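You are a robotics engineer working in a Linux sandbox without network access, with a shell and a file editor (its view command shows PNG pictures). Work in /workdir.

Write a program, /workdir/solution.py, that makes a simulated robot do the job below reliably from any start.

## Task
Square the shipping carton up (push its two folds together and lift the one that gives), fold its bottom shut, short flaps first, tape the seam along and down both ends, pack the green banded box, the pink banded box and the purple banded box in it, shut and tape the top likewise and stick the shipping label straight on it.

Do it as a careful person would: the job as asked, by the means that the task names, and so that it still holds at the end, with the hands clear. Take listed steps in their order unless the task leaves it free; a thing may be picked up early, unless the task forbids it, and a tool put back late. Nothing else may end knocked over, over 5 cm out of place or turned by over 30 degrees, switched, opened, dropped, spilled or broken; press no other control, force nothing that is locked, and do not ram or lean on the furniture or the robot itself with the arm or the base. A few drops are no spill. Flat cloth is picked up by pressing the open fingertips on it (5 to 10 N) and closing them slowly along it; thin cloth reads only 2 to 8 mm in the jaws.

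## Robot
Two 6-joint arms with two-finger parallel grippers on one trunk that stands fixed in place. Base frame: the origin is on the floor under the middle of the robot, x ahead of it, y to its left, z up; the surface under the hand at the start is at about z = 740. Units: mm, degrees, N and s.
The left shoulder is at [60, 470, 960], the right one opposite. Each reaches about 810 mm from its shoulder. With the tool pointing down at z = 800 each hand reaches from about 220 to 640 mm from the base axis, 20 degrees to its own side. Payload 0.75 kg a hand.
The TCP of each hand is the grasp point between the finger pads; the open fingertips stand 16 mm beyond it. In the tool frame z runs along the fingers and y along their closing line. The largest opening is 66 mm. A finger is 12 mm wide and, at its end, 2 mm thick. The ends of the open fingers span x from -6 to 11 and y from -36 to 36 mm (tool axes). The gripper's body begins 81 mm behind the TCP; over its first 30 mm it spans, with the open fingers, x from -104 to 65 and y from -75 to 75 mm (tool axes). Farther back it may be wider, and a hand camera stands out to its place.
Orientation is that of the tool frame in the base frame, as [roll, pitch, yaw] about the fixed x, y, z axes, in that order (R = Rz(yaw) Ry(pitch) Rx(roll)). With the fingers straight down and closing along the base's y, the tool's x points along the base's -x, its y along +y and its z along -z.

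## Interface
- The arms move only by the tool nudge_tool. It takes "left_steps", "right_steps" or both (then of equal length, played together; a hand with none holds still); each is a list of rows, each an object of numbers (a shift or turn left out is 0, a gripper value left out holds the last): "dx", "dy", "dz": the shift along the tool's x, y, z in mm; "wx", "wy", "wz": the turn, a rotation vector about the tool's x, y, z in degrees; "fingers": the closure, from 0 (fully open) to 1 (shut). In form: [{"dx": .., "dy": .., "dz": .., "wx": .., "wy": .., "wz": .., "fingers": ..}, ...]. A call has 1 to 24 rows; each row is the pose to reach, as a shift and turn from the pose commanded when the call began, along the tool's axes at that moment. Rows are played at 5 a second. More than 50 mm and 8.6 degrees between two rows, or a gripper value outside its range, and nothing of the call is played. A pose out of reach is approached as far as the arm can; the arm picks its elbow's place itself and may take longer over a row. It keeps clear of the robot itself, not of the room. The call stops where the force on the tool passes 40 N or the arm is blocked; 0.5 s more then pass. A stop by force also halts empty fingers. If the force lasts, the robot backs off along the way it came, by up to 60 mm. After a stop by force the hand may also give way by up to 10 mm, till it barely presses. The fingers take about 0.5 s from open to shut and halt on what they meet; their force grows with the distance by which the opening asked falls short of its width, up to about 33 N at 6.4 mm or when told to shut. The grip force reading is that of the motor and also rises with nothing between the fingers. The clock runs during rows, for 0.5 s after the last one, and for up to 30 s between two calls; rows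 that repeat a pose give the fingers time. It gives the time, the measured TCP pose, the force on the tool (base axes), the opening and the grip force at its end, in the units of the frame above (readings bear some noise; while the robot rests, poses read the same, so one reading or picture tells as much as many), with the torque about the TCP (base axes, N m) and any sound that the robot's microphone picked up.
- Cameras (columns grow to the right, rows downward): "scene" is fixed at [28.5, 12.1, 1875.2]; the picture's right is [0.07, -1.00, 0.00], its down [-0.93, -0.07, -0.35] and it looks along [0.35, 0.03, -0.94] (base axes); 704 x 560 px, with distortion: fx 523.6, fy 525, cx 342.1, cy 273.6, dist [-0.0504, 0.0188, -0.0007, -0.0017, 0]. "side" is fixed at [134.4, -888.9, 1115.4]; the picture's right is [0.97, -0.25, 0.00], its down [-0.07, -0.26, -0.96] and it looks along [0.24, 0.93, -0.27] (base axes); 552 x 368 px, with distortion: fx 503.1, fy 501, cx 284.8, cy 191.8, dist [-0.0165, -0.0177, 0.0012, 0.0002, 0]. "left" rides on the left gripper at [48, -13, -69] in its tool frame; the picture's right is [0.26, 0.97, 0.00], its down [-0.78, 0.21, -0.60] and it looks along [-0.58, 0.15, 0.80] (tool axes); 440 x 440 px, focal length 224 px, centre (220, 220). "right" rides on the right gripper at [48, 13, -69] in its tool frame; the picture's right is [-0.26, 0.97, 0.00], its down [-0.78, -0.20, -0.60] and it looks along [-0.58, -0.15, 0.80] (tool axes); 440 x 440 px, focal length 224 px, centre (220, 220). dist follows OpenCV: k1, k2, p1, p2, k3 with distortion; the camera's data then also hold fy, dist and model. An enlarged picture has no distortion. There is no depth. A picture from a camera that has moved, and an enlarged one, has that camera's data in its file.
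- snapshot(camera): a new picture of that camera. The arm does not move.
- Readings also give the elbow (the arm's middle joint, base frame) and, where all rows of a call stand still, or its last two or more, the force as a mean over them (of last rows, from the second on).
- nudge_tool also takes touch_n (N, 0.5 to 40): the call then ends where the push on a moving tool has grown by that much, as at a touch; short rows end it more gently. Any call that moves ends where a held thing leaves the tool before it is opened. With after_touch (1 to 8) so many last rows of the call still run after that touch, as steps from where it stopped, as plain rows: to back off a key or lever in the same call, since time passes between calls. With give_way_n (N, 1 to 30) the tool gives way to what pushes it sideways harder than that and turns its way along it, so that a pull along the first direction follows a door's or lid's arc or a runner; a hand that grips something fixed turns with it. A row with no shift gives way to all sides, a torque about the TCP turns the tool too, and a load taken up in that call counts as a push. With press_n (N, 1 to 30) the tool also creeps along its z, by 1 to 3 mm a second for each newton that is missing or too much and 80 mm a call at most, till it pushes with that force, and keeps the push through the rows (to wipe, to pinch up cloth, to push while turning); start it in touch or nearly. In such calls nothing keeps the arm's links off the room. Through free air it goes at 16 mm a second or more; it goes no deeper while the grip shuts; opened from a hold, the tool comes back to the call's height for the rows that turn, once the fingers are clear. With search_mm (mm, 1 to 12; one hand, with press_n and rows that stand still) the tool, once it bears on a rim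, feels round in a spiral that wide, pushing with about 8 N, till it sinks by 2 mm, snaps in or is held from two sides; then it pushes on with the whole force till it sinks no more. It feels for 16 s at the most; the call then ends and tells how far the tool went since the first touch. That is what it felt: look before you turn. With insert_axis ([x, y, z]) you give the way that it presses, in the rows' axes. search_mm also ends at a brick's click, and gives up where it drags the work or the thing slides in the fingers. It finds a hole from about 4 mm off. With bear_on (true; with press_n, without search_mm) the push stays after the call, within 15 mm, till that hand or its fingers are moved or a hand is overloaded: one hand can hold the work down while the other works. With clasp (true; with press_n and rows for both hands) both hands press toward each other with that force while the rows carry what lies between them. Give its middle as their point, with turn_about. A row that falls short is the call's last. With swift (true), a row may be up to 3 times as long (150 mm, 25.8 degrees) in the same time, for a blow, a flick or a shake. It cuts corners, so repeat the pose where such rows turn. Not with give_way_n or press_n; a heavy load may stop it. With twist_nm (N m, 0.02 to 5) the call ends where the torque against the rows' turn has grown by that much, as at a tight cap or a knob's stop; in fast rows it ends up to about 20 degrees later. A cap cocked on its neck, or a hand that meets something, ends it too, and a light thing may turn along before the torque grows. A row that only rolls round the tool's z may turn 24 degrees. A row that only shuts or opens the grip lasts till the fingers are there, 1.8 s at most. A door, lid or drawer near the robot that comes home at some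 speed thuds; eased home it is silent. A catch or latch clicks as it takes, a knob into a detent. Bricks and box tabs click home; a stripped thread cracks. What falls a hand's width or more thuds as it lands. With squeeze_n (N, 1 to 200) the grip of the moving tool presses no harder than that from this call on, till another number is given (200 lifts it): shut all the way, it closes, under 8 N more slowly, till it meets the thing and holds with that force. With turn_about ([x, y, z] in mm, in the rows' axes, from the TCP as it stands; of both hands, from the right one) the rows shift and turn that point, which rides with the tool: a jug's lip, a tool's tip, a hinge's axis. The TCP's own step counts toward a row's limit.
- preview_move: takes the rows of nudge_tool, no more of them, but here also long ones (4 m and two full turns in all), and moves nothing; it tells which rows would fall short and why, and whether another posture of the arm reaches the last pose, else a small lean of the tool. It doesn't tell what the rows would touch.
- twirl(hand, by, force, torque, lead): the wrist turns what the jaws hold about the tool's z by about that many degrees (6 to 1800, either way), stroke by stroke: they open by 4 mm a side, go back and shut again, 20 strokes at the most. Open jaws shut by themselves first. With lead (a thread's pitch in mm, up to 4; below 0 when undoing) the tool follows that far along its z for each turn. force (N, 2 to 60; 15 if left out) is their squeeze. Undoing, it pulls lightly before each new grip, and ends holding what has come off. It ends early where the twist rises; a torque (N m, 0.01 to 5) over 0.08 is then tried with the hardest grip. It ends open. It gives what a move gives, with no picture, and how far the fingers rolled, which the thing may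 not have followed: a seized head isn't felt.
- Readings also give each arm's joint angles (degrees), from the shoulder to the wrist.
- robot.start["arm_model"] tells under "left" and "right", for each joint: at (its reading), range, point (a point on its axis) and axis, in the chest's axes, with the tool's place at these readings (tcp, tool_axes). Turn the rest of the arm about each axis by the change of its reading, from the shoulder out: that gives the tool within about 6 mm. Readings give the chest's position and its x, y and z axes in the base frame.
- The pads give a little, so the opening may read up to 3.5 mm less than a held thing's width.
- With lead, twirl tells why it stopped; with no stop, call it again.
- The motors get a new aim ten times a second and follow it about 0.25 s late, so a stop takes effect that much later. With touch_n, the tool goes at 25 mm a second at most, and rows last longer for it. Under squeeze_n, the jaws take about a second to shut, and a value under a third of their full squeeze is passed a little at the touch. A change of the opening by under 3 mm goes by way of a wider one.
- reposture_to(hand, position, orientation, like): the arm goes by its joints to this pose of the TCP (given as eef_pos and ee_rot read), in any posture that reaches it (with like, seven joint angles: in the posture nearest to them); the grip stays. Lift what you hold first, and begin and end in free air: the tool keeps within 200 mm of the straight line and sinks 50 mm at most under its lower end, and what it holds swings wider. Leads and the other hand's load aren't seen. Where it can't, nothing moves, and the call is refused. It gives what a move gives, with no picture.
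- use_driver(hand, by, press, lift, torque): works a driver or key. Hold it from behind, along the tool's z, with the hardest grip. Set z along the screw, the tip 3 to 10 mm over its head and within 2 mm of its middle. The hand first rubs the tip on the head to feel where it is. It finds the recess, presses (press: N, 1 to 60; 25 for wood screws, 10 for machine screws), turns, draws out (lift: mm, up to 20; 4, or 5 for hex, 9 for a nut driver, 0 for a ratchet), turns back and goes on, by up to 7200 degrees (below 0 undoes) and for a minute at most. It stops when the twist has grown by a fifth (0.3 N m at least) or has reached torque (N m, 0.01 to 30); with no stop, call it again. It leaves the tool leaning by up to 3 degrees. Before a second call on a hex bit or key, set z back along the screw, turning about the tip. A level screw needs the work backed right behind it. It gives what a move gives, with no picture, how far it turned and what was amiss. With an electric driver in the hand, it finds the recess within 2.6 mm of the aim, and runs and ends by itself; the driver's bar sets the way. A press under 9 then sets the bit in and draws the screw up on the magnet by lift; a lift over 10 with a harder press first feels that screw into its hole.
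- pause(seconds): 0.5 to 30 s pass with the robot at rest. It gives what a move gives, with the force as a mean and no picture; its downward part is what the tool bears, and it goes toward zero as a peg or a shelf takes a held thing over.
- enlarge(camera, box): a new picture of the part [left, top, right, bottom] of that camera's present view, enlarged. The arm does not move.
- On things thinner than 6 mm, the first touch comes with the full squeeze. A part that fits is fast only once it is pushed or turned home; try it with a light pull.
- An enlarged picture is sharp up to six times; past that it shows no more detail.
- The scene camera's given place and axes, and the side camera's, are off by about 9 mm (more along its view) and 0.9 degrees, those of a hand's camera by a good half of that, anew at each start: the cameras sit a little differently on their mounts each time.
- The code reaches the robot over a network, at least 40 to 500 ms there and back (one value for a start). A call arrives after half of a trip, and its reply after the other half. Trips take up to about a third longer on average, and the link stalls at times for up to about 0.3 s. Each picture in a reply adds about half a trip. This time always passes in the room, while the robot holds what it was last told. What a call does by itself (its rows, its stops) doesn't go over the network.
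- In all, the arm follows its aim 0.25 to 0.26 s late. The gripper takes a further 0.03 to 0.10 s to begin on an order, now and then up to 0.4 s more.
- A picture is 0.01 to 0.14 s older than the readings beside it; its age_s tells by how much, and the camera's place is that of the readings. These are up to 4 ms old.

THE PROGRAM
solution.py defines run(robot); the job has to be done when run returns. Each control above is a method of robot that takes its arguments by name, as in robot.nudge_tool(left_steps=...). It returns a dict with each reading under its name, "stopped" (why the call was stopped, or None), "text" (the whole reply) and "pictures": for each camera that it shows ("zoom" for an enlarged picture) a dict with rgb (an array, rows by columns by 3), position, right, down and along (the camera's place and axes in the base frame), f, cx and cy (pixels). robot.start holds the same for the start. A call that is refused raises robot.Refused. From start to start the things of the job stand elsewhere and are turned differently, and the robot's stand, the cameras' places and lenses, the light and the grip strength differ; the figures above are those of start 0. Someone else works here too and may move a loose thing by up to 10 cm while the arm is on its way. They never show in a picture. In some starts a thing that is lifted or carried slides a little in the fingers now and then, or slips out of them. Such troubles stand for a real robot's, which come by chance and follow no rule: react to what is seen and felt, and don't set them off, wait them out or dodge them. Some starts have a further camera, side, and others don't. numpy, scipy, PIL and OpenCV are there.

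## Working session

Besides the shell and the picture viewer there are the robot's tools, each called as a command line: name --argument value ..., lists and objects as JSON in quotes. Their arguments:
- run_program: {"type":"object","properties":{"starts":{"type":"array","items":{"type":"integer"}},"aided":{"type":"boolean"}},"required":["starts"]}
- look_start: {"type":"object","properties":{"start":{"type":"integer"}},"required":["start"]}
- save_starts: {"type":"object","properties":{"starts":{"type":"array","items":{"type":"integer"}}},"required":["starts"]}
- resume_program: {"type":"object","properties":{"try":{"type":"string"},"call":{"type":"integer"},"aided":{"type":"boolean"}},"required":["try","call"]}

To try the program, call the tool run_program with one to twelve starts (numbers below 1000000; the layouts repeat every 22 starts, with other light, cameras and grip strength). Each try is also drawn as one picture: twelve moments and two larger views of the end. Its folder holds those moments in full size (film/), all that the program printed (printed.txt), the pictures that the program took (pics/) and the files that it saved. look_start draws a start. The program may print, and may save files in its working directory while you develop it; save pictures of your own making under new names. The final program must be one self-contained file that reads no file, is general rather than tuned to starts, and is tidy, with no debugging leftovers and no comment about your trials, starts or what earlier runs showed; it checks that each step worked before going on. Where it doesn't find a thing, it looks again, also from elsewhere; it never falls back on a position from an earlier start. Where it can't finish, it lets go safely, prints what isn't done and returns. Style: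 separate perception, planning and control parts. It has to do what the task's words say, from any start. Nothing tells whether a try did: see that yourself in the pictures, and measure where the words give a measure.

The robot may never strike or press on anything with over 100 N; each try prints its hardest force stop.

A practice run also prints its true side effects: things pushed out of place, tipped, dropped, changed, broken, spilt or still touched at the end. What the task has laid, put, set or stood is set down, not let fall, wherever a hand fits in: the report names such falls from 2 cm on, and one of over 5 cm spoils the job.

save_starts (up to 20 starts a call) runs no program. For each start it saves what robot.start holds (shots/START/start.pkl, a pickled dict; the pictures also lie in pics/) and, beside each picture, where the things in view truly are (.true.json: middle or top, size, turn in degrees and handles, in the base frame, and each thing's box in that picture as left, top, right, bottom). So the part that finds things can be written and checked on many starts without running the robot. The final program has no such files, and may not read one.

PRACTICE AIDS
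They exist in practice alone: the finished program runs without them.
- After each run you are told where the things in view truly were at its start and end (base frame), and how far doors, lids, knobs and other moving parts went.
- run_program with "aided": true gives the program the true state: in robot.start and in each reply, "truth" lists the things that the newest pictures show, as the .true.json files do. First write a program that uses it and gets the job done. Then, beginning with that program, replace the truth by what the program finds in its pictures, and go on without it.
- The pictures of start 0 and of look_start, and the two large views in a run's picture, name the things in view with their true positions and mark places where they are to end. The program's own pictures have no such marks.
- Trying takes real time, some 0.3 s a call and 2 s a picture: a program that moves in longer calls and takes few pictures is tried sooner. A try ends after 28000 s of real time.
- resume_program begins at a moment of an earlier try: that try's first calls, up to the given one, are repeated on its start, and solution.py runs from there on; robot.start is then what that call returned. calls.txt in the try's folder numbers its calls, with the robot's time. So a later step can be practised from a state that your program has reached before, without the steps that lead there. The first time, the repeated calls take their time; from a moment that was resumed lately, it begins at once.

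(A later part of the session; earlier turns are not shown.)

```bash
cd /workdir && cat src/d_planning.py
```

```text
# ---------------------------------------------------------------------------
# Planning: where the hands go
# ---------------------------------------------------------------------------
class Stop:
    """A waypoint: a pose, a finger closure, and a push (N) that the point `at` (tool frame) is to exert there."""

    def __init__(self, pose, fingers=None, push=(0, 0, 0), at=(0, 0, TIP)):
        self.pose, self.fingers, self.push, self.at = pose, fingers, np.array(push, float), np.array(at, float)

    def toward(self, other, t):
        return Stop(self.pose.toward(other.pose, t), other.fingers, self.push + (other.push - self.push) * t, other.at)

    def shifted(self, d):
        return Stop(self.pose.shifted(d), self.fingers, self.push, self.at)


SIDE = {"left": 1.0, "right": -1.0}
REST = {h: tip_at((320, s * 320, 1080), aim(-s * 50, 70)) for h, s in SIDE.items()}       # beside the carton
TUCKED = {h: tip_at((150, s * 190, 1010), aim(-s * 72, 85)) for h, s in SIDE.items()}     # out of the scene camera's way
# Where each thing is looked for first: the middle of a stretch of table, and how far the stretch reaches
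STRETCHES = {"green": (vec(490, 440, 0), 220), "pink": (vec(490, 440, 0), 220), "purple": (vec(490, 440, 0), 220),
             "gun": (vec(440, -270, 8), 175), "label": (vec(440, -410, 0), 175)}
# The tool's azimuth, pitch and roll, and the camera's distance, for the views that calibrate each arm
CALIBRATION_VIEWS = {
    "left": ((-100, 30, -150, 340), (-80, 30, 180, 340), (-160, 105, -150, 270), (0, 60, -60, 340),
             (20, 30, 180, 340), (-20, 30, 180, 340), (100, 105, -90, 270), (-120, 75, -30, 270)),
    "right": ((120, 60, 60, 340), (80, 60, -90, 340), (0, 45, 150, 270), (20, 30, 180, 340),
              (0, 30, 180, 340), (-160, 105, 180, 270), (100, 45, 180, 270), (80, 30, 180, 340))}


def looking_at(point, R, mount, distance):
    """The TCP pose with these axes whose camera has the point a little above its picture's middle."""
    return Pose(point - R @ (mount @ (unit((0, -0.25, 1)) * distance)), R)


def closure(width):
    return 1 - width / 66.0


def stretch(hand, pose):
    """How far the wrist is from the shoulder at a TCP pose."""
    return np.linalg.norm(pose @ (Z * -WRIST) - SHOULDER[hand])


def eased(hand, pose):
    """A pose, leant toward the shoulder about the fingertips as far as it takes to leave the elbow bent."""
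    axis = unit(np.cross(pose.p - SHOULDER[hand], Z))
    for lean in range(0, 40, 2):
        leant = pose.turned(from_rotvec(axis * lean), pose @ (Z * TIP))
        if stretch(hand, leant) < 575:
            break
    return leant


def touch(frame, point, normal, R, force=0.0, width=0.0):
    """The shut fingertips, or one of the open ones, pressing on a point of a face (all given in a frame)."""
    contact = vec(4.5, width / 2 + 1 if width else 0, TIP)
    clear = np.abs(R.T @ normal) @ vec(6.5, 1 if width else 2, 0)
    return Stop(frame @ Pose(point + normal * clear - R @ contact, R), closure(width), -frame.R @ normal * force, contact)


def flap_spot(out, angle, reach, side, gap=0.0):
    """A point of an upper flap's outer face and its normal; `out` points from the carton's middle to the flap's wall."""
    half, hinge = (HALF_LENGTH, SHORT_HINGE) if out[0] else (HALF_WIDTH, LONG_HINGE)
    normal = out * cos(angle) + Z * sin(angle)
    along = Z * cos(angle) - out * sin(angle)
    return out * (half + CARD / 2) + Z * hinge + along * reach + normal * (CARD / 2 + gap) + np.cross(Z, out) * side, normal


# -- Squaring
FLAT_HEIGHTS = {"left": 10.4, "right": 13.4}            # of the flat carton's upper face, above the table
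TABLE_FRICTION = 0.4


def on_flat(place, force=0.0, lift=0.0):
    """Both fingertips on the flat carton at an (x, y, azimuth)."""
    frame = level(place[0], place[1], TABLE, place[2])
    return tuple(touch(frame, vec(s * 125, 0, FLAT_HEIGHTS[h] + lift), Z, rot_z(-place[2]) @ aim(-s * 90, 75), force)
                 for h, s in SIDE.items())


FLAT_RIM = np.vstack([block(np.linspace(-204, 204, 25), (-149, 149), (TABLE,)),
                      block((-204, 204), np.linspace(-149, 149, 19), (TABLE,))])


def flat_room(places, round_it):
    """How far the flat carton stays from the things round it, at each of these (x, y, azimuth)."""
    rims = np.array([level(x, y, 0, azimuth) @ FLAT_RIM for x, y, azimuth in places])
    return np.min([thing.distance(rims) for thing in round_it], axis=0)


def dragging(start, end, round_it, force):
    """Pairs of waypoints that slide the flat carton past the things round it, against the table's friction."""
    def route(via):
        return np.vstack([np.linspace(start[:3], via, 5), np.linspace(via, end, 5)[1:]])

    def merit(places):
        length = np.linalg.norm(np.diff(places, axis=0) * (1, 1, 2.5), axis=1).sum()
        return np.minimum(flat_room(places, round_it), 8).sum() - 0.05 * length
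    vias = (start[:3] + end) / 2 + block(range(-40, 41, 20), range(-40, 41, 20), (-12, -6, 0, 6, 12))
    pairs = [on_flat(place, force) for place in max(map(route, vias), key=merit)]
    for before, after in zip(pairs, pairs[1:]):
        for a, b in zip(before, after):
            way = b.pose.p - a.pose.p
            b.push += TABLE_FRICTION * force * way / (np.linalg.norm(way) + 1)
    return pairs[1:]


class Squaring:
    """The fingertips at the two folds of a flat carton, `aside` toward the robot from their middles.

    Lengths run from the middle of the wall that stays down.
    """

    LEFT_FOLD, RIGHT_FOLD = 126.0, -287.0
    END = vec(378, -10, 90)             # where the carton is slid to while it opens
    PARTED, SQUARE = 25.0, 80.0         # shears from which the carton counts as open, and as square
    HEIGHTS = {"left": TABLE + 3.5, "right": TABLE + 8.3}

    def __init__(self, place, aside):
        self.frame = level(place[0], place[1], 0, place[2]) @ Pose(X * HALF_WIDTH * cos(place[3]))
        self.end = level(*self.END[:2], 0, self.END[2]) if place[3] < self.PARTED else self.frame
        self.aside = aside

    def finger(self, hand, along, height, pitch, push=(0, 0), slid=0.0):
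        frame = self.frame.toward(self.end, slid)
        pose = frame @ tip_at((along, self.aside, height), aim(90 + 90 * SIDE[hand], pitch))
        return Stop(pose, 1, frame.R @ vec(push[0], 0, push[1]))

    def at_folds(self, heights, out=0.0, force=0.0, rise=0.0):
        """Pushing the folds together, the right one raised by `rise`."""
        span = np.sqrt((self.LEFT_FOLD - self.RIGHT_FOLD) ** 2 - (rise + 7 * (rise > 0)) ** 2)
        pitch = np.interp(rise, (0, 20, 45, 70), (75, 72, 66, 64))
        return (self.finger("left", self.LEFT_FOLD + out, heights["left"], 90, (-force, 0)),
                self.finger("right", self.LEFT_FOLD - span - out, heights["right"] + rise, pitch, (force, 0)))

    def beside_folds(self, force):
        """Pressing on the table just outside the folds."""
        return (self.finger("left", self.LEFT_FOLD + 8, TABLE + 1.2, 90, (0, -force)),
                self.finger("right", self.RIGHT_FOLD - 8, TABLE + 3.3, 75, (0, -force)))

    def opened(self, angle, force, out=0.0):
        """The walls at this angle to each other; past square the carton rolls over its right lower edge."""
        slid = np.interp(angle, (35, 62), (0, 1))
        reach = np.interp(angle, (60, 85), (165, 153))
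        left_pitch, right_pitch = np.interp(angle, (40, 75), (88, 46)), np.interp(angle, (30, 88), (64, 60))
        roll = max(0, angle - 92)
        wall = angle - roll
        edge = vec(-HALF_LENGTH, TABLE + 4)
        above = 11 * cos(left_pitch) + np.interp(angle, (40, 62), (-2, 1.5))
        left = edge + 2 * HALF_LENGTH * vec(cos(roll), sin(roll)) + (4 + out, above + out)
        off = 4 * vec(sin(wall), cos(wall)) if reach < 160 else vec(3, 0)
        right = edge + reach * vec(-cos(wall), sin(wall)) - off - (out, 0)
        push = unit(right - left) * force
        return self.finger("left", *left, left_pitch, push, slid), self.finger("right", *right, right_pitch, -push, slid)


def skin(solids):
    """Corners of the solids and points between them."""
    return np.vstack([(solid[:, None] + solid[None]).reshape(-1, 3) / 2 for solid in solids])


def squaring_place(round_it):
    """The flat carton's place and the hands' `aside` that leave most room, near the middle between the arms."""
    hand = np.unique(skin(hand_solids(0)).round(), axis=0)
    tall = [thing for thing in round_it if thing.high[2] > BOARDS]
    places = block(range(358, 419, 10), range(0, 71, 5), range(78, 103, 3))
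    frames = [level(x, y, 0, azimuth) for x, y, azimuth in places]
    offside = 0.03 * np.hypot(places[:, 0] - 378, places[:, 1] - 30) + 0.1 * abs(places[:, 2] - 90)
    levers = np.array([max((frame.inverse() @ shoulder)[1] for shoulder in SHOULDER.values()) for frame in frames])
    beside_carton = flat_room(places, round_it) + 2

    def room(points, things):
        points = np.array([frame @ points for frame in frames])
        return np.min([thing.distance(points) for thing in things], axis=0)

    def merit(aside):
        plan = Squaring((0, 0, 0, FLAT_SHEAR), aside)
        left, right = (stop.pose @ hand for stop in plan.at_folds(plan.HEIGHTS, out=9))
        fingertip = right[right[:, 2] < BOARDS + 6] - Z * 50
        rooms = [room(left, tall) + 6, room(right, tall) + 4, room(fingertip, round_it) + 8, beside_carton]
        tightest = np.min(rooms, axis=0)
        # The waists are the softest joints, so the line of the push has to pass near both shoulders
        return np.minimum(tightest, 16) - offside - 0.2 * np.maximum(levers - aside - 345, 0) - 0.02 * abs(aside - 20)
    asides = (0, 20, 40)
    merits = np.array([merit(aside) for aside in asides])
    which, where = np.unravel_index(merits.argmax(), merits.shape)
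    return places[where], asides[which]


# -- Moving the carton between the hands
FOLDING_PLACE, PACKING_PLACE, TAPING_PLACE = vec(368, 20, 90), vec(360, 95, 90), vec(355, -28, 147)
TURNING_PLACE, TURNED_PLACE = vec(375, 25, 90), vec(365, 10, 90)
END_WALL = HALF_LENGTH + CARD + 1


def carrying(pose, force=0.0, out=0.0, lift=0.0):
    """The shut fingertips on the short walls of the standing carton, so high that the hands pass over open flaps."""
    turn = (heading(pose.R[:, 0]), (90, 148))
    axes = {"left": aim(np.interp(*turn, (-90, -52)), 58), "right": aim(np.interp(*turn, (90, 113)), 53)}
    return tuple(Stop(eased(h, tip_at(pose @ vec(s * (END_WALL + out), 0, 42 + lift), axes[h])),
                      1, -s * force * pose.R[:, 0]) for h, s in SIDE.items())


def round_flaps(carton, place, width, lift=0.0):
    """Each hand round the top of a short flap of the standing sleeve, which shears at a touch if it is not held so."""
    pose, R, stops = carton.pose(place), aim(-90, np.interp(place[0], (420, 470), (72, 62))), []
    for hand, s in SIDE.items():
        wall = pose @ level(s * HALF_LENGTH, 0, SHORT_HINGE + FLAP + lift, 90 - place[3])
        grip = wall @ Pose((s * CARD / 2, 15, -12), R)
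        stops.append(Stop(eased(hand, grip) if lift > 40 else grip, closure(width)))
    return tuple(stops)


class Turn:
    """A way to turn the carton about its length, with spread fingers on a spot of each short wall.

    The stages tell the angle turned, the height of the carton's middle and the hands' pitch about their fingertips.
    """

    def __init__(self, roll, spot, fingers, stages):
        self.roll, self.spot, self.fingers, self.stages = roll, spot, fingers, stages

    def hands(self, pose, stage, force=0.0, out=0.0, lift=0.0):
        """`pose` is the level frame at the carton's middle."""
        angle, _, pitch = self.stages[stage]
        frame = pose.shifted(Z * lift) @ Pose(R=rot_x(angle))
        return tuple(Stop(frame @ tip_at((s * (END_WALL + out), *self.spot), rot_x(self.roll) @ aim(90 + 90 * s, pitch)),
                          self.fingers, -s * force * pose.R[:, 0]) for s in SIDE.values())

    def path(self, start, end, force):
        poses = [start.toward(end, (angle / self.stages[-1][0]) ** 2) for angle, _, _ in self.stages]
        return [self.hands(pose, k, force, lift=self.stages[k][1] - pose.p[2]) for k, pose in enumerate(poses)]


# The open sleeve shears at a touch, so the fingers that stand it up are spread across it as well as along it
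STAND_UP = Turn(45, (20, 25), 0.1, ((0, 840, 45), (15, 876, 40), (30, 904, 25), (60, 928, -8), (90, 903, -30)))
TURN_OVER = Turn(180, (0, -12), 0.45, ((0, 914, -43), (-10, 935, -40), (-45, 935, -25), (-90, 935, 0), (-135, 935, 25),
                                       (-150, 935, 31), (-170, 870, 38), (-180, 826, 43)))


# -- Folding
def on_short_flaps(pose, angle, force=0.0, gap=0.0, reach=None):
    """Both hands from the robot's side on the short flaps; they follow them well into the empty carton."""
    reach = reach or np.interp(angle, (30, 60, 135), (60, 50, 32))
    R, spread = aim(-90, np.interp(angle, (30, 100), (65, 80))), np.interp(angle, (95, 135), (8, 0))
    return tuple(touch(pose, *flap_spot(s * X, angle, reach, -s * 8, gap), rot_y(s * spread) @ R, force)
                 for s in SIDE.values())


def on_far_flap(pose, angle, force=0.0, gap=0.0):
    return touch(pose, *flap_spot(-Y, angle, 64, 42, gap), aim(165, 35), force)


def on_near_flap(pose, angle, force=0.0, gap=0.0):
    """On the empty carton it is right opposite the other hand, as the carton would spin between them otherwise."""
    side, R = (35, aim(-50, 62)) if pose.p[2] < TABLE + FLAP else (-42, aim(-35, 45))
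    return touch(pose, *flap_spot(Y, angle, 64, side, gap), R, force)


def on_long_flaps(pose, angle, force=0.0, gap=0.0):
    return on_far_flap(pose, angle, force, gap), on_near_flap(pose, angle, force, gap)


def on_left_flap(pose, angle, force=0.0, gap=0.0, roll=0.0, width=66.0, side_force=0.0):
    """One finger of the open left hand on the short flap; rolled, the other finger draws the near long flap in."""
    reach = np.interp(angle, (30, 90), (46, 36))
    stop = touch(pose, *flap_spot(X, angle, reach, 42, gap), aim(180, 30, -roll), force, width)
    return Stop(stop.pose, stop.fingers, stop.push - pose.R @ Y * side_force, stop.at)


def on_right_flap(pose, angle, force=0.0, gap=0.0):
    return touch(pose, *flap_spot(-X, angle, 46, 25, gap), aim(0, 30), force)


# -- Taping
GUN_GRIP = Pose((-45, -20.5, 26), aim(0, 58, 180))      # the TCP in the gun's frame
GUN_WEIGHT, GUN_CENTRE = 2.6, vec(20, -12, 29)
ON_END, ON_TOP = HALF_LENGTH + CARD + ROLLER_RADIUS, LID + ROLLER_RADIUS     # where the roller's axle runs


def gun_frame(place):
    return level(place[0], place[1], BOARDS, place[2])


def gun_astray(place, home):
    return np.linalg.norm(place[:2] - home[:2]) > 32 or abs(wrap(place[2] - home[2], 360)) > 20


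def raising_gun(gun, grip, clear=0.0):
    """TCP poses that stand the lying gun up on its nose, and one in the air from which it reaches the carton."""
    gun = gun.turned(rot_z(min(0, 10 - heading(gun.R[:, 0]))), gun.p)       # keeps the wrist from going straight
    gun = gun.shifted(X * max(0, 392 - gun.p[0]))                           # and the hand off the robot's plate
    nose, azimuth = gun @ NOSE, heading(gun.R[:, 0])

    def held(pitch, yaw, at):
        R = rot_z(yaw) @ rot_y(pitch)
        return Pose(at - R @ NOSE, R) @ grip
    pivot = [held(60 * t, azimuth - (azimuth + 15) * t * t, nose + X * (470 - nose[0]) * t + Z * clear * min(1, 3 * t))
             for t in np.linspace(0, 1, 7)]
    return pivot, held(70, -60, vec(460, nose[1] + 10, BOARDS + 64))


def swung(stop, reach=548.0):
    """The held gun with its handle swung aside about the roller, as far as it takes to keep the arm within a stretch."""
    poses = [stop.pose.turned(rot_z(swing), stop.pose @ stop.at) for swing in sorted(np.linspace(-12, 12, 97), key=abs)]
    return Stop(min(poses, key=lambda pose: max(stretch("right", pose), reach)), None, stop.push, stop.at)


def rolling(pose, grip, x, z, lean, y=0.0, push=(0, 0, 0)):
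    """The gun over the carton's seam with its roller at (x, z), the handle leaning back by `lean`."""
    forward_axis = -(sin(lean) * X + cos(lean) * Z)
    R = np.c_[forward_axis, np.cross(Y, forward_axis), Y]
    return swung(Stop(pose @ Pose(vec(x, y, z) - R @ ROLLER, R) @ grip, None, push, grip.inverse() @ ROLLER))


class Face:
    """The tape's track on the first end wall (side -1), the lid (0) or the last end wall (1).

    The gun stands as square to it as the table and the robot's plate allow, lest it pry the fingers open.
    """

    def __init__(self, pose, grip, side):
        self.pose, self.grip, self.side = pose, grip, side
        self.normal = pose.R @ (X * side if side else Z)
        self.forces = (5.5, 6.3, 7.0) if side else (10.0, 12.0, 14.0)       # the tape takes from about 4 N on
        self.aside, self.swerve = 0.0, 0.0      # where the roller is wanted, and how far the pressing arm misses that
        self.lag = 0.0                          # how far it trails on its way up the first wall

    def roller(self, along, out=0.0, force=0.0, under_way=False):
        """The roller at a height on a wall or at a length on the lid, `out` from where the face should be."""
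        push = -self.normal * force + self.pose.R @ X * force * 0.08 * (under_way and not self.side)     # against its drag
        y = self.aside - self.swerve * (force > 0)
        if self.side:
            lean = -62.0 if self.side < 0 else np.interp(self.pose.p[2] + along, (815, 865), (68, 81))
            height = along + 0.6 * self.lag * under_way
            return rolling(self.pose, self.grip, self.side * (ON_END + out), height, lean, y, push)
        return rolling(self.pose, self.grip, along, ON_TOP + out, np.interp(along, (-55, 112), (-3, 18)), y, push)

    def steer(self, error):
        """Take note of how far the pressing roller is from where it was sent."""
        self.swerve = np.clip(error @ self.pose.R @ Y, -12, 12)
        self.lag = np.clip(-error[2], 0, 10) * (self.side < 0)


def viewing_ends(pose):
    """Each hand's camera facing an end of the carton."""
    return {"left": eased("left", pose @ tip_at((175, 0, 75), aim(180, 60))),
            "right": eased("right", pose @ tip_at((-165, 20, 75), aim(-20, 60)))}


def astride_seam(pose, height, force=0.0):
    """The open left hand with one finger on each long flap."""
    return Stop(pose @ tip_at((30, 0, LID + 2 + height), aim(180, 55)), 0, -Z * force)


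def beside_seam(pose, height, force=0.0):
    return Stop(pose @ tip_at((30, -58, LID + 3 + height), aim(115, 40)), 1, -Z * force)


# -- Packing
BOX_WEIGHT = 2.0
BOX_GRIP = Pose((14, 0, 100), aim(0, 74))       # the TCP in a box's frame
OVER_THE_TABLE = vec(380, 340, 1080)            # the TCP between the boxes and the carton, with a box above the flaps
SLOTS = {"green": -1, "pink": 1, "purple": 0}   # along the carton: the two outer boxes go in first


def box_frame(place):
    """A box's frame, with x the way along it that points away from the left shoulder."""
    outward = heading(place[:2] - SHOULDER["left"][:2])
    return level(place[0], place[1], BOARDS, outward + wrap(place[2] - outward, 180))


def box_grasp(box):
    """The TCP on a standing box; the hand leans a little where the arm would be stretched or near the wall."""
    def strain(pose):
        return max(stretch("left", pose) - 585, 0) + max((pose @ np.vstack(hand_solids(66)))[:, 1].max() - 618, 0)
    poses = [box @ Pose(BOX_GRIP.p, rot_x(lean) @ BOX_GRIP.R) for lean in sorted(range(-8, 9), key=abs)]
    return min(poses, key=strain)


def over_box(place, height):
    return eased("left", box_grasp(box_frame(place)).shifted(Z * height))


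def slot_frame(slot, tilt=0.0):
    return level((84 if tilt else 70) * slot, 0, 2 * CARD - LID, -90)


def in_slot(pose, grip, slot, height, dip=0.0, back=0.0, tilt=15.0):
    """A box above its slot. It dips its far corner to pass the flaps, and tilts its foot toward the carton's end."""
    box = Pose((back, 0, height)).turned(rot_y(-dip), vec(back - BOX[0] / 2, 0, height))
    box = box.turned(rot_x(slot * tilt), vec(0, -BOX[1] / 2 * slot, height))
    return pose @ slot_frame(slot, tilt) @ box @ grip


# -- Labelling
LABEL_PLACE = Pose((0, 42, LID))                # on the near long flap, its long side along the seam


def label_frame(place):
    return level(place[0], place[1], FEEDER_TOP, place[2])


def pinching(frame, x, z, pitch, width, slide=(0, 0, 0)):
    """The fingers, one above the other, at a point over a label's middle line; askew, to spare the wrist's range.

    `slide` tells how far the label is off along and across in them, and how far it is turned.
    """
    R = aim(0, 0, 90) @ rot_y(-20)
    pinch = Pose((x, 0, z), rot_y(pitch)) @ level(*slide[:2], 0, slide[2]).inverse()
    return Stop(frame @ pinch @ Pose(-R @ vec(4.5, 0, TIP), R), closure(width))


def dabbing(frame, x, height, force=0.0):
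    """The half-open left hand on the label."""
    return Stop(touch(frame, vec(x, 0, height), Z, aim(165, 60)).pose, 0.45, -Z * force)
```

```bash
cd /workdir && cat src/e_motion.py
```

```text
# ---------------------------------------------------------------------------
# Control: moving the arms
# ---------------------------------------------------------------------------
STIFFNESS = vec(68.0, 265.0, 260.0, 40.0, 60.0, 10.4)     # N m a radian, from the waist to the wrist


class Arm:
    """One arm: where it is told to be, where it is, and what its joints' offsets and friction are."""

    def __init__(self, name, reply):
        self.name = name
        self.base = Pose()                                          # how the arm's foot stands off its stated place
        self.offset = np.zeros(6)                                   # true angles less read angles
        self.drag = np.c_[np.zeros(6), [0.15, 0.55, 0.45, 0.25, 0.3, 0.25]]   # droop and friction band
        self.drag_cov = np.tile(np.diag([0.3, 0.03]), (6, 1, 1))
        self.way = np.zeros(6)
        self.load, self.load_at = 0.0, np.zeros(3)                  # weight held (N), and where (tool frame)
        self.read(reply)
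        self.resync()
        self.in_step = True                                         # whether the robot's command is known exactly

    def read(self, reply):
        rpy = reply[self.name + "_ee_rot"]
        self.reading = Pose(reply[self.name + "_eef_pos"], rot_z(rpy[2]) @ rot_y(rpy[1]) @ rot_x(rpy[0]))
        angles = np.delete(np.array(reply[self.name + "_joint angles"], float), 2)
        finer = inverse(self.name, self.reading, angles)
        self.angles = finer if finer is not None and np.abs(finer - angles).max() < 0.5 else angles
        self.force = np.array(reply[self.name + "_ft_force"], float)
        self.width = reply[self.name + "_gripper_width"]

    def resync(self):
        """After a stop the robot's command is about where the arm is."""
        self.command, self.aim, self.goal_angles = self.reading, Stop(self.pose), self.angles + self.offset
        self.in_step = False

    def correct(self, base, offset):
        self.base, self.offset, self.goal_angles = base, offset, self.goal_angles + offset - self.offset
        self.aim = Stop(self.forward(self.goal_angles), self.aim.fingers, self.aim.push, self.aim.at)

    def forward(self, angles):
        return self.base @ forward(self.name, angles)

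    def inverse(self, pose, near=None):
        return inverse(self.name, self.base.inverse() @ pose, near)

    def margin(self, pose):
        """How far (degrees) the joints stay within their ranges at a pose."""
        angles = self.inverse(pose)
        return joint_margin(None if angles is None else angles - self.offset)

    def swing(self, start, end):
        """The most that a joint turns between two poses."""
        first = self.inverse(start)
        last = None if first is None else self.inverse(end, first)
        return 0.0 if last is None else np.abs(last - first).max()

    @property
    def goal(self):
        return self.aim.pose

    @property
    def pose(self):
        return self.forward(self.angles + self.offset)

    @property
    def tip(self):
        return self.pose @ vec(0, 0, TIP)

    @property
    def stretched(self):
        return self.angles[2] < 70

    @property
    def error(self):
        """From where the working point was sent to where it is."""
        return self.pose @ self.aim.at - self.goal @ self.aim.at

    def allowance(self, way):
        """How far the joints' commands must lie beyond where they are to rest, coming this way."""
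        return way * self.drag[:, 1] - self.drag[:, 0]

    def commands(self, stops, free):
        """For each stop the (goal angles, way, give, command angles); the command makes up for offsets and friction too."""
        out, way = [], self.way.copy()
        last = self.angles + self.offset if free else self.goal_angles
        near = self.goal_angles
        for stop in stops:
            pose = stop.pose
            near = self.inverse(pose, near)
            if joint_margin(None if near is None else near - self.offset) < 1.0:
                raise Trouble("the %s arm cannot reach %s" % (self.name, np.round(pose.p)))
            moves = np.abs(near - last) > 0.06
            way = np.where(moves, np.sign(near - last), way)
            last = np.where(moves, near, last)
            torque = (stop.push @ jacobian(self.name, near, pose @ stop.at)
                      + self.load * Z @ jacobian(self.name, near, pose @ self.load_at))
            give = np.degrees(torque / 1000 / STIFFNESS)
            out.append((near, way, give, near - self.offset + self.allowance(way) + give))
        return out

    def learn(self, before, error):
        """After a move through free air, refine the droop and friction of the joints that moved or should have."""
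        driven = np.maximum(np.abs(self.angles - before), np.abs(self.goal_angles - self.offset - before)) > 0.15
        for j in np.flatnonzero(driven & (np.abs(error) < 2.5)):
            H = vec(1, -self.way[j])
            P = self.drag_cov[j] + np.diag([0.02, 0.0005])
            gain = P @ H / (H @ P @ H + 0.03)
            self.drag[j] += gain * (error[j] - H @ self.drag[j])
            self.drag_cov[j] = P - np.outer(gain, H @ P)
        self.drag[:, 1] = np.clip(self.drag[:, 1], 0.0, 1.0)


class Motion:
    """Plays paths of true poses. A waypoint is a Pose or a Stop."""

    ROWS = 24

    def __init__(self, robot):
        self.robot = robot
        self.reply, self.sounds = robot.start, []
        self.arms = {h: Arm(h, robot.start) for h in HANDS}
        self.left, self.right = self.arms["left"], self.arms["right"]

    def take(self, reply):
        self.reply = reply
        self.sounds += [word.strip() for line in reply["text"].splitlines() if line.startswith("heard:")
                        for word in line[6:].split(",")]
        for arm in self.arms.values():
            arm.read(reply)
            if reply.get("stopped"):
                arm.resync()
        return reply

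    def spread(self, paths, step, turn):
        """Cut the waypoints of one or both hands into rows that are played together."""
        rows = {h: [] for h in paths}
        at = {h: self.arms[h].aim for h in paths}
        for points in zip(*paths.values()):
            points = {h: w if isinstance(w, Stop) else Stop(w) for h, w in zip(paths, points)}
            gaps = np.array([at[h].pose.gap(w.pose) + (np.linalg.norm(w.push - at[h].push),
                                                       self.arms[h].swing(at[h].pose, w.pose)) for h, w in points.items()])
            n = max(1, int(np.ceil((gaps / (step, turn, 2.0, 14.0)).max() - 1e-6)))
            for h, stop in points.items():
                rows[h] += [at[h].toward(stop, (k + 1) / n) for k in range(n)]
                at[h] = stop
        return rows

    def move(self, left=None, right=None, step=30.0, turn=6.0, free=True):
        """Follow the waypoints; `free` tells that nothing is touched.

        The joints' friction alone can set off a force stop, the more so in a stretched arm, so the rest of the way is
        tried again after one.
        """
        paths = {h: w if isinstance(w, list) else [w] for h, w in zip(HANDS, (left, right)) if w is not None}
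        idle = {h: arm.aim for h, arm in self.arms.items() if h not in paths}
        rest = self.follow(self.spread(paths, step, turn), free)
        for _ in range(3 if any(arm.stretched for arm in self.arms.values()) else 1):
            if rest:
                count = len(next(iter(rest.values())))
                rest.update({h: [stop] * count for h, stop in idle.items()})
                rest = self.follow(self.spread(rest, min(step, 12), turn), False)
        if rest:
            raise Trouble("the robot %s" % self.reply["stopped"])

    def follow(self, rows, free):
        """Play rows in as many calls as it takes; gives the rows that a stop left over."""
        for h in rows:
            self.arms[h].commands(rows[h], free)            # raises before anything moves if one is out of reach
        for first in range(0, len(next(iter(rows.values()))), self.ROWS):
            if not self.play({h: r[first:first + self.ROWS] for h, r in rows.items()}, free):
                row = re.search(r"row (\d+)", self.reply["stopped"])
                return {h: r[first:first + self.ROWS][int(row[1]) - 1 if row else -1:] + r[first + self.ROWS:]
                        for h, r in rows.items()}
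        return None

    def together(self, pairs, **options):
        """Move both hands along (left, right) pairs of waypoints."""
        self.move([pair[0] for pair in pairs], [pair[1] for pair in pairs], **options)

    def play(self, rows, free):
        plans, steps = {}, {}
        for h, hand_rows in rows.items():
            arm = self.arms[h]
            plans[h] = arm.commands(hand_rows, free)
            steps[h + "_steps"], previous = [], arm.command
            for (*_, angles), stop in zip(plans[h], hand_rows):
                target = forward(h, angles)
                excess = max(np.array(previous.gap(target)) / (49.0, 8.4))
                previous = previous.toward(target, 1 / excess) if excess > 1 else target
                change = arm.command.inverse() @ previous
                row = dict(zip(("dx", "dy", "dz", "wx", "wy", "wz"), map(float, np.r_[change.p, to_rotvec(change.R)])))
                if stop.fingers is not None:
                    row["fingers"] = float(stop.fingers)
                steps[h + "_steps"].append(row)
            plans[h] = plans[h][-1] + (previous, arm.angles)
        reply = self.take(self.robot.nudge_tool(**steps))
        if "left the tool" in (reply["stopped"] or "") and (self.left.load or self.right.load):
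            raise Trouble("it slipped out of the fingers")
        if reply["stopped"]:
            return False
        for h, (goal_angles, way, give, angles, command, before) in plans.items():
            arm = self.arms[h]
            arm.aim, arm.goal_angles, arm.way, arm.command = rows[h][-1], goal_angles, way, command
            if h + " hand out of reach" in reply["text"]:
                arm.resync()
            elif free and arm.in_step:
                arm.learn(before, arm.angles - angles + give)
            elif free:                                      # where the arm has come to rest tells what its command is
                arm.command, arm.in_step = forward(h, arm.angles + arm.allowance(way) + give), True
        return True

    def sweep(self, hand, pose, count=8):
        """Waypoints on which the joints go evenly to a pose."""
        arm = self.arms[hand]
        start, end = arm.goal_angles, arm.inverse(pose)
        if end is None:
            raise Trouble("the %s arm cannot reach %s" % (hand, np.round(pose.p)))
        return [arm.forward(start + (end - start) * (k + 1) / count) for k in range(count)]

    def settle(self, hands, within=1.2, tries=3):
        """In free air, correct the hands till their working points are that close to where they were sent."""
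        for _ in range(tries):
            off = {h: [self.arms[h].aim] * 2 for h in hands if np.linalg.norm(self.arms[h].error) > within}
            if not off:
                return
            self.move(**off)

    def bear(self, tries=6, **stops):
        """Press on the surfaces at these stops; tells for each hand the shift from where its surface was expected."""
        shifts = {h: np.zeros(3) for h in stops}
        for _ in range(tries):
            self.move(**{h: stop.shifted(shifts[h]) for h, stop in stops.items()}, step=6, free=False)
            sinking = []
            for h, stop in stops.items():
                way = unit(stop.push)
                sinking.append(way @ self.arms[h].error)
                shifts[h] += way * sinking[-1]
            if np.abs(sinking).max() < 0.7:
                break
        return shifts

    def grip(self, hand, fingers):
        """Move only the fingers; tells the opening."""
        self.take(self.robot.nudge_tool(**{hand + "_steps": [{"fingers": float(fingers)}] * 3}))
        return self.arms[hand].width

    def wait(self, seconds):
        self.take(self.robot.pause(seconds=seconds))

    def travel(self, fingers=None, **targets):
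        """Take one or both hands through free air to these poses or stops, by their joints."""
        stops = {h: w if isinstance(w, Stop) else Stop(w, fingers) for h, w in targets.items()}
        self.move(**{h: [Stop(pose, stop.fingers) for pose in self.sweep(h, stop.pose)] for h, stop in stops.items()},
                  step=45, turn=8)


class Eyes:
    """Takes pictures and places their cameras truly."""

    def __init__(self, motion):
        self.motion = motion
        pictures = motion.robot.start["pictures"]
        self.whole = View(pictures["scene"], camera_pose(pictures["scene"]))
        self.scene_error = np.zeros(6)
        self.mounts = {h: motion.arms[h].reading.inverse() @ camera_pose(pictures[h]) for h in HANDS}

    def arm_solids(self, hand):
        arm = self.motion.arms[hand]
        elbow, wrist, R = arm_points(hand, arm.angles + arm.offset)
        joints = (SHOULDER[hand], elbow, wrist, wrist + 90 * R[:, 2])
        knuckle = np.vstack([np.eye(3) * 55, np.eye(3) * -55, block(*[(-32, 32)] * 3)])
        return placed(arm.pose, hand_solids(arm.width)) + [np.vstack([a + knuckle, b + knuckle])
                                                           for a, b in zip(joints, joints[1:])]

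    def scene(self, point, radius):
        """The scene camera's enlarged view of what lies within `radius` of a point."""
        middle = self.whole.project(np.array(point, float))
        half = radius * self.whole.focal / self.whole.depth(np.array(point, float))
        size = self.whole.hidden.shape[::-1]
        box = np.r_[np.clip(middle - half, 0, size), np.clip(middle + half, 0, size)]
        picture = self.motion.robot.enlarge(camera="scene", box=[int(v) for v in box])["pictures"]["zoom"]
        view = View(picture, nudged(camera_pose(picture), self.scene_error))
        view.hide(self.arm_solids("left") + self.arm_solids("right"), 4)
        return view

    def hand(self, hand):
        arm = self.motion.arms[hand]
        view = View(self.motion.robot.snapshot(camera=hand)["pictures"][hand], arm.pose @ self.mounts[hand])
        view.hide(placed(arm.pose, hand_solids(arm.width)[:2]), 8)
        return view
```

```bash
cd /workdir && sed -n 1,420p src/f_job.py
```

```text
# ---------------------------------------------------------------------------
# Control: the steps of the job
# ---------------------------------------------------------------------------
def named(pair):
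    return dict(zip(HANDS, pair))


def shifted(pair, left, right):
    return pair[0].shifted(left), pair[1].shifted(right)


class Job:
    """What is known of the table, and the steps. Each step begins by looking, so that it can be tried again."""

    def __init__(self, robot):
        self.motion = Motion(robot)
        self.eyes = Eyes(self.motion)
        self.left, self.right = self.motion.left, self.motion.right
        self.carton, self.place = SLEEVE, None              # the carton's state, and its (x, y, azimuth, shear)
        self.things = {}                                    # the (x, y, azimuth) of what has yet to be handled
        self.squaring_spot, self.aside = None, 0.0
        self.gun_grip, self.face = None, None               # while the gun is held, and while it is at the carton
        self.gun_home, self.taped = None, False             # till the gun is back in its place, and the tape checked
        self.held_box, self.way_back = None, []             # its colour and the grip on it; the way it has come
        self.holds_label = False

    def steps(self):
        return [("gauging the arms", self.calibrate),
                ("finding the boxes, the tape gun and the label", self.take_stock),
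                ("squaring the carton up", self.square),
                ("standing it on end", self.stand),
                ("folding the bottom shut", self.fold_bottom),
                ("taping the bottom", self.seal),
                ("turning the carton over", self.turn_over),
                *[("packing the %s banded box" % colour, partial(self.pack, colour)) for colour in SLOTS],
                ("folding the top shut", self.fold_top),
                ("taping the top", self.seal),
                ("sticking the label on", self.label)]

    def persist(self, step, tries=5):
        """Try a step till it works, letting go after each setback; gives the last setback if it never does."""
        for _ in range(tries):
            try:
                return step()
            except (Trouble, self.motion.robot.Refused) as trouble:
                setback = str(trouble)
                print("Setback:", setback)
                log('>> SETBACK', setback)
            if not (self.let_go() or self.let_go()):
                break
        return setback

    def let_go(self):
        """Put back what is held and take the hands out of the way, as far as that can be done; tells if they are free."""
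        for move in (self.leave_seam, self.put_gun_back, self.put_box_back, self.back_off, self.rest):
            for _ in range(2):
                try:
                    move()
                    break
                except (Trouble, self.motion.robot.Refused) as trouble:
                    print("While letting go:", trouble)
        return self.gun_grip is None and self.held_box is None

    def back_off(self):
        ways = {}
        for hand, arm in self.motion.arms.items():
            back = arm.pose.shifted(arm.pose.R @ Z * -25 * (arm.tip[2] > 840))
            ways[hand] = [arm.pose, back, eased(hand, back.shifted(Z * np.clip(1070 - arm.tip[2], 0, 200)))]
        self.face, self.way_back = None, []
        self.motion.move(**ways, step=15, free=False)

    def rest(self):
        self.motion.travel(**REST)

    # -- Looking
    def calibrate(self):
        """Look at the flat carton from many sides to learn how the arms and cameras differ from their stated build."""
        motion, eyes = self.motion, self.eyes
        motion.travel(0, **REST)
        seen = locate_flat(eyes.scene((400, 40, TABLE), 420), (410, 40, 90), 190, 60)
        if not seen.sure(0.3):
            motion.travel(**TUCKED)
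            seen = locate_flat(eyes.scene((400, 40, TABLE), 520), (410, 40, 90), 280, 88)
            self.rest()
        if not seen.sure(0.3):
            raise Trouble("the flat carton is not to be seen")
        middle, shots = vec(*seen.numbers[:2], TABLE + 30), []
        for hand in HANDS:
            for *angles, distance in CALIBRATION_VIEWS[hand]:
                pose = looking_at(middle, aim(*angles), eyes.mounts[hand], distance)
                if motion.arms[hand].margin(pose) > 5:
                    motion.travel(**{hand: pose})
                    shots.append(HandShot(hand, eyes.hand(hand), motion.arms[hand].angles, eyes.mounts[hand]))
            motion.travel(**{hand: REST[hand]})
        scene = eyes.scene(middle, 280)
        again = locate_flat(scene, seen.numbers, 126, 32)
        if apart(again.numbers, seen.numbers) > 8:
            raise Trouble("the carton moved while it was looked at")
        flat, scene_error, errors, fitting = calibrate(scene, shots, again.numbers[:3])
        log('>> cal', flat, '%.2f'%fitting, len(shots))
        if fitting < 0.75:
            raise Trouble("the cameras do not agree")
        self.place, eyes.scene_error = np.r_[flat, FLAT_SHEAR], scene_error
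        for hand, (base, offset, mount) in errors.items():
            motion.arms[hand].correct(base, offset)
            eyes.mounts[hand] = nudged(eyes.mounts[hand], mount)

    def take_stock(self):
        self.survey(STRETCHES)
        self.squaring_spot, self.aside = squaring_place(obstacles(self.things))
        log('>> target', self.squaring_spot)

    def survey(self, names):
        """Find these things with the scene camera, or else with the nearer hand's camera from above."""
        def spot(name, view):
            seen = locate_thing(view, name, *STRETCHES[name], 48)
            log('>>     spot', name, seen.numbers, '%.2f %.2f' % (seen.in_sight, seen.fitting))
            if seen.sure():
                self.things[name] = seen.numbers
            return seen.sure()

        def middle(name):
            return vec(*STRETCHES[name][0][:2], 800)
        self.motion.travel(0, **TUCKED)
        views = {side: self.eyes.scene((470, side * 390, 790), 320) for side in {np.sign(middle(name)[1]) for name in names}}
        missing = [name for name in names if not spot(name, views[np.sign(middle(name)[1])])]
        self.rest()
        for name in missing:
            hand = "left" if name in SLOTS else "right"
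            for azimuth in (-30, 0, -60):
                viewpoint = looking_at(middle(name), aim(SIDE[hand] * azimuth, 50), self.eyes.mounts[hand], 330)
                self.motion.travel(**{hand: viewpoint})
                if spot(name, self.eyes.hand(hand)):
                    break
            else:
                raise Trouble("the %s is not to be seen" % TITLES[name])
            self.rest()

    def home_in(self, hand, name, viewpoint):
        """Measure a thing's place with a hand's camera, and follow it if it is not where it was seen before."""
        for _ in range(4):
            before = self.things[name]
            self.motion.travel(**{hand: viewpoint(before)})
            seen = locate_thing(self.eyes.hand(hand), name, before, 42, 12)
            log('>>     homed', before, seen.numbers, '%.2f %.2f' % (seen.in_sight, seen.fitting))
            if seen.sure(0.3, 0.6):
                self.things[name] = seen.numbers
                if apart(seen.numbers, before) < 20:
                    return seen.numbers
            else:
                self.rest()
                self.survey([name])
        raise Trouble("the %s is not to be made out" % TITLES[name])

    def sight_carton(self, shift, turn, view=None):
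        view = view or self.eyes.scene(self.carton.pose(self.place).p, 260 + shift)
        seen = locate_carton(view, self.carton, self.place, shift, turn)
        log('>>     seen', seen.numbers, '%.2f %.2f' % (seen.in_sight, seen.fitting))
        return seen

    def find_carton(self):
        """Measure the carton's place, near where it was left or farther off, else from a hand; gives its frame."""
        def sightings():
            yield self.sight_carton(21, 8)
            yield self.sight_carton(126, 32)
            for hand, arm in self.motion.arms.items():
                if not arm.load and arm.goal.gap(REST[hand])[0] < 10:
                    yield self.sight_carton(126, 32, self.eyes.hand(hand))
        for seen in sightings():
            if seen.sure(0.3):
                self.place = seen.numbers
                return self.carton.pose(self.place)
        raise Trouble("the carton is not to be seen as it should be")

    def check_carton(self):
        """With the hands near it, make sure that the carton has not moved, unless they hide it; gives its frame."""
        seen = confirm_carton(self.eyes.scene(self.carton.pose(self.place).p, 281), self.carton, self.place)
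        log('>>     check', seen.numbers, '%.2f %.2f' % (seen.in_sight, seen.fitting))
        if seen.in_sight > 0.3:
            if seen.fitting < 0.45 or apart(seen.numbers, self.place) > 18:
                raise Trouble("the carton has moved")
            if seen.sure(0.5, 0.7):
                self.place = seen.numbers
        return self.carton.pose(self.place)

    def close_on(self, approach):
        """Take both hands along approach(frame of the carton), a list of pairs; gives the frame."""
        self.motion.travel(**named(approach(self.carton.pose(self.place))[0]))
        pose = self.check_carton()
        self.motion.together(approach(pose)[1:])
        self.motion.settle(HANDS, 2)
        return pose

    # -- Moving the carton
    def bring(self, target, within=22, leeway=6):
        """Find the carton and, if it is not there, take it to an (x, y, azimuth); each new try allows it more leeway."""
        floppy = self.carton is not SLEEVE and self.carton.upper == self.carton.lower == OPEN
        move = self.drag if self.carton is SLEEVE else self.shift_sleeve if floppy else self.carry

        def there(tolerance):
            self.find_carton()
            return max(apart(self.place, target), floppy * 4 * abs(self.place[3] - 90)) < tolerance
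        for tried in range(3):
            if there(within + leeway * tried / 3):
                return
            move(target)
        if not there(within + leeway):
            raise Trouble("the carton cannot be brought into place")

    def drag(self, target):
        """Slide the flat carton. The touch on it shows the fingertips' true height, which pictures tell least well."""
        motion = self.motion
        self.close_on(lambda _: [on_flat(self.place, lift=130), on_flat(self.place, lift=12)])
        motion.bear(2, left=on_flat(self.place, 11)[0])                     # it rocks if its right part is pressed first
        for hand, shift in motion.bear(left=on_flat(self.place, 11)[0], right=on_flat(self.place, 7)[1]).items():
            arm = motion.arms[hand]
            log('>> met', hand, shift[2])
            arm.correct(arm.base.shifted(-shift), arm.offset)
            self.eyes.mounts[hand] = self.eyes.mounts[hand].shifted(shift @ arm.pose.R)
        motion.together(dragging(self.place, target, obstacles(self.things), 6), step=10, free=False)
        self.place = np.r_[target, FLAT_SHEAR]
        motion.together([on_flat(target, 6), on_flat(target, lift=8)], step=4, free=False)
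        motion.together([on_flat(target, lift=130)])

    def shift_sleeve(self, target):
        """Take the standing sleeve by its flaps to an (x, y, azimuth), and set it square there."""
        motion, carton = self.motion, self.carton
        self.close_on(lambda _: [round_flaps(carton, self.place, 46, lift) for lift in (60, 0)])
        start, self.place = self.place, np.r_[target, 90]
        motion.together([round_flaps(carton, start, 0)] * 5, free=False)
        log('>> flaps', self.left.width, self.right.width)
        beyond = self.place + (0, 0, 0, 0.3 * (90 - start[3]))              # its folds spring back a little
        motion.together([round_flaps(carton, place, 0, 5) for place in np.linspace(start, beyond, 6)],
                        step=10, turn=3, free=False)
        motion.wait(3)
        motion.together([round_flaps(carton, self.place, 0, -1)] * 3 + [round_flaps(carton, self.place, 46)] * 4,
                        step=5, turn=3, free=False)
        motion.together([round_flaps(carton, self.place, 46, 70)], step=15)
        self.rest()

    def carry(self, target):
        """Take the standing carton between the fingertips to an (x, y, azimuth); with goods in, it is only eased along."""
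        motion = self.motion
        force, lift, creep = (6, 10, 0.02) if all(colour in self.things for colour in SLOTS) else (9, 4, 0.09)
        pose = self.close_on(lambda pose: [carrying(pose, out=38, lift=55), carrying(pose, out=22)])
        beyond = creep * (target[2] - self.place[2])        # it turns a little less than the hands do
        self.place = np.r_[target, self.place[3]]
        end = self.carton.pose(self.place) @ Pose(R=rot_z(beyond))
        motion.together([carrying(pose), carrying(pose, force)], step=5, free=False)
        motion.together([carrying(pose.toward(end, t), force, lift=lift) for t in np.linspace(0, 1, 5)],
                        step=10, turn=4, free=False)
        lags = np.zeros((2, 3))
        for _ in range(3):                                  # the soft arms trail where the carton rubs on the table
            errors = ([arm.error for arm in motion.arms.values()] + lags) @ np.outer(end.R[:, 1], end.R[:, 1])
            if np.abs(errors).max() < 4:
                break
            lags -= errors
            motion.together([shifted(carrying(end, force, lift=lift), *lags)], step=4, free=False)
        motion.together([shifted(carrying(end, force, lift=-3), *lags), carrying(end, lift=-3)], step=4, free=False)
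        motion.together([carrying(end, out=25)], step=8, free=False)
        motion.together([carrying(end, out=38, lift=55)])
        self.rest()

    def turn(self, turn, after, target, force):
        """Turn the carton between the hands into another state and set it down at an (x, y, azimuth)."""
        motion = self.motion
        pose = self.close_on(lambda pose: [turn.hands(pose, 0, out=45, lift=110), turn.hands(pose, 0, out=22)])
        self.carton, self.place = after, np.r_[target, 180 - self.place[3]]
        end = after.pose(self.place)
        motion.together([turn.hands(pose, 0), turn.hands(pose, 0, force)], step=5, free=False)
        motion.together(turn.path(pose, end, force), step=10, turn=5, free=False)
        motion.together([turn.hands(end, -1, force, lift=-3), turn.hands(end, -1, lift=-3)], step=4, free=False)
        motion.together([turn.hands(end, -1, out=25)], step=8, free=False)
        motion.together([turn.hands(end, -1, out=45, lift=130)])
        self.rest()

    def stand(self):
        if self.carton is SLEEVE:
            self.find_carton()
            self.turn(STAND_UP, Carton(OPEN, OPEN), FOLDING_PLACE, 7)
        self.find_carton()

    def turn_over(self):
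        if self.carton.upper == SHUT:
            self.bring(TURNING_PLACE)
            self.turn(TURN_OVER, Carton(OPEN, SHUT), TURNED_PLACE, 8)
        self.find_carton()

    # -- Squaring
    def open_sleeve(self):
        """Push the folds together and raise the right one till the walls part."""
        motion, heights, bias = self.motion, Squaring.HEIGHTS, 0.0
        self.drag(self.squaring_spot)
        for _ in range(5):
            self.bring(self.squaring_spot, 13)
            self.close_on(lambda _: [Squaring(self.place, self.aside).at_folds({h: TABLE + z for h in HANDS}, 9)
                                     for z in (140, 25)])
            plan = Squaring(self.place, self.aside)
            met = motion.bear(**named(plan.beside_folds(8)))
            log('>> table', *met.values())
            table = {h: met[h][2] - (BOARDS - TABLE) * (met[h][2] > 3) for h in HANDS}
            wanted = {h: heights[h] + table[h] + bias * (h == "right") for h in HANDS}
            outcome = self.raise_fold(plan, wanted)
            if outcome == "open":
                return plan
            bias += -1.2 if outcome == "slipped" else 1.2
            motion.together([plan.at_folds(wanted, 0, 1, 12 * (outcome == "slipped"))], step=6, free=False)
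            motion.together([plan.at_folds({h: TABLE + z for h in HANDS}, 9) for z in (25, 140)], step=10, free=False)
        raise Trouble("the carton does not open")

    def raise_fold(self, plan, wanted):
        motion, heights = self.motion, dict(wanted)
        for _ in range(3):
            motion.together([shifted(plan.at_folds(heights, 8), Z * 8, Z * 8), plan.at_folds(heights, 8),
                             plan.at_folds(heights, 0, 3)], step=4, free=False)
            errors = {h: motion.arms[h].tip[2] - wanted[h] for h in HANDS}
            log('>> height', wanted, errors)
            if abs(errors["right"]) < 0.8 and abs(errors["left"]) < 1.5:
                break
            heights = {h: heights[h] - errors[h] for h in HANDS}
        for rise, force in ((0, 7), (20, 9), (45, 11), (70, 12), (70, 15), (90, 18), (100, 20)):
            motion.together([plan.at_folds(heights, 0, force, rise)], step=6, turn=3, free=False)
            span = np.linalg.norm(self.left.tip - self.right.tip)
            log('>> rise', rise, force, 'span %.1f' % span)
            if span < 400 - rise / 3:
                return "slipped"
            if span < 405 and rise >= 45:
                return "open"
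        return "stiff"

    def square(self):
        """Open the sleeve and bend it past square for as long as it takes to stay so."""
        motion = self.motion
        self.find_carton()
        if self.place[3] > Squaring.SQUARE:
            return
        if self.place[3] < Squaring.PARTED:
            plan, start, seconds = self.open_sleeve(), 30, 28
        else:
            start, seconds = self.place[3], 14
            self.close_on(lambda _: [shifted(Squaring(self.place, 0).opened(start, 0, 20), Z * z, Z * z) for z in (130, 0)])
            plan = Squaring(self.place, 0)
        opening = ((35, 7), (44, 6), (53, 5), (62, 4), (75, 3), (90, 3))
        motion.together([plan.opened(angle, force) for angle, force in opening if angle > start],
                        step=10, turn=4, free=False)
        for _ in range(4):
            self.place = vec(*plan.end.p[:2], heading(plan.end.R[:, 0]), 86)
            motion.together([plan.opened(angle, 3) for angle in range(90, 141, 10)], step=10, turn=4, free=False)
            motion.wait(seconds)
            motion.together([plan.opened(angle, 2) for angle in (130, 120, 110, 100)]
                            + [plan.opened(92, 0), plan.opened(92, 0, 20)], step=10, turn=4, free=False)
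            self.find_carton()
            seconds = 8
            if not 70 < self.place[3] < 87:
                break
        motion.together([shifted(plan.opened(92, 0, 30), Z * 170, Z * 40)], free=False)
        if self.place[3] <= Squaring.SQUARE:
            raise Trouble("the carton does not stay square")

    # -- Folding
    def fold_bottom(self):
        if self.carton.upper != SPRUNG:
            self.bring(FOLDING_PLACE, 26)
            self.fold_bottom_shorts()
            self.bring(FOLDING_PLACE, 30)
            self.fold_bottom_longs()
        self.find_carton()

    def fold_bottom_shorts(self):
        """Bend the short flaps of the empty carton so far in that they stay level."""
        motion = self.motion
        pose = self.close_on(lambda pose: [on_short_flaps(pose, 0, gap=gap) for gap in (75, 32)])
        motion.together([on_short_flaps(pose, angle, np.interp(angle, (0, 90), (2, 4)))
                         for angle in np.linspace(0, 151, 11)], step=8, free=False)
        motion.wait(24)
        motion.together([on_short_flaps(pose, angle, 1, reach=34) for angle in (120, 100)]
                        + [on_short_flaps(pose, 70, reach=50), on_short_flaps(pose, 25, gap=30)], step=10, free=False)
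        motion.together([on_short_flaps(pose, 10, gap=75)])
        self.carton, self.place[3] = Carton(SHORTS_IN, self.carton.lower), 90
        self.rest()

    def fold_bottom_longs(self):
        def approach(pose):
            pair, along = on_long_flaps(pose, 0, gap=30), pose.R @ X
            return [shifted(pair, along * 150, along * -190), pair]
        pose = self.close_on(approach)
        self.motion.together([on_long_flaps(pose, angle, 4.5) for angle in range(0, 91, 15)], step=8, free=False)
        self.crease_longs(pose, 18)

    def crease_longs(self, pose, seconds):
        """Keep the long flaps down so long that they stay well folded, and let go."""
        motion, along = self.motion, pose.R @ X
        motion.wait(seconds)
        clear = on_long_flaps(pose, 45, gap=30)
        motion.together([on_long_flaps(pose, 80, 1), on_long_flaps(pose, 60, 1), on_long_flaps(pose, 45), clear],
                        step=10, free=False)
        motion.together([shifted(clear, along * 150 + Z * 30, along * -170 + Z * 30)])
        self.carton = Carton(SPRUNG, self.carton.lower)
        self.rest()

    def fold_top(self):
        if self.carton.upper != SPRUNG:
            self.bring(PACKING_PLACE, 30)
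            self.fold_over_goods()
        self.find_carton()

    def fold_over_goods(self):
        """Over the goods the short flaps cannot be overbent, so they are held down till a long flap lies on them."""
        motion = self.motion

        def on_shorts(pose, angle, force=0.0, gap=0.0):
            return on_left_flap(pose, angle, force, gap), on_right_flap(pose, angle, force, gap)
        pose = self.close_on(lambda pose: [shifted(on_shorts(pose, 0, gap=35), Z * 60 + pose.R @ X * 30, Z * 60),
                                           on_shorts(pose, 0, gap=35)])
        along = pose.R @ X
        motion.together([on_shorts(pose, angle, 3) for angle in range(0, 61, 15)]
                        + [on_shorts(pose, *step) for step in ((75, 4), (96, 8), (98, 13))], step=8, free=False)
        for roll, width, side_force in ((48, 66, 0), (62, 54, 5), (68, 44, 5), (70, 34, 4)):
```

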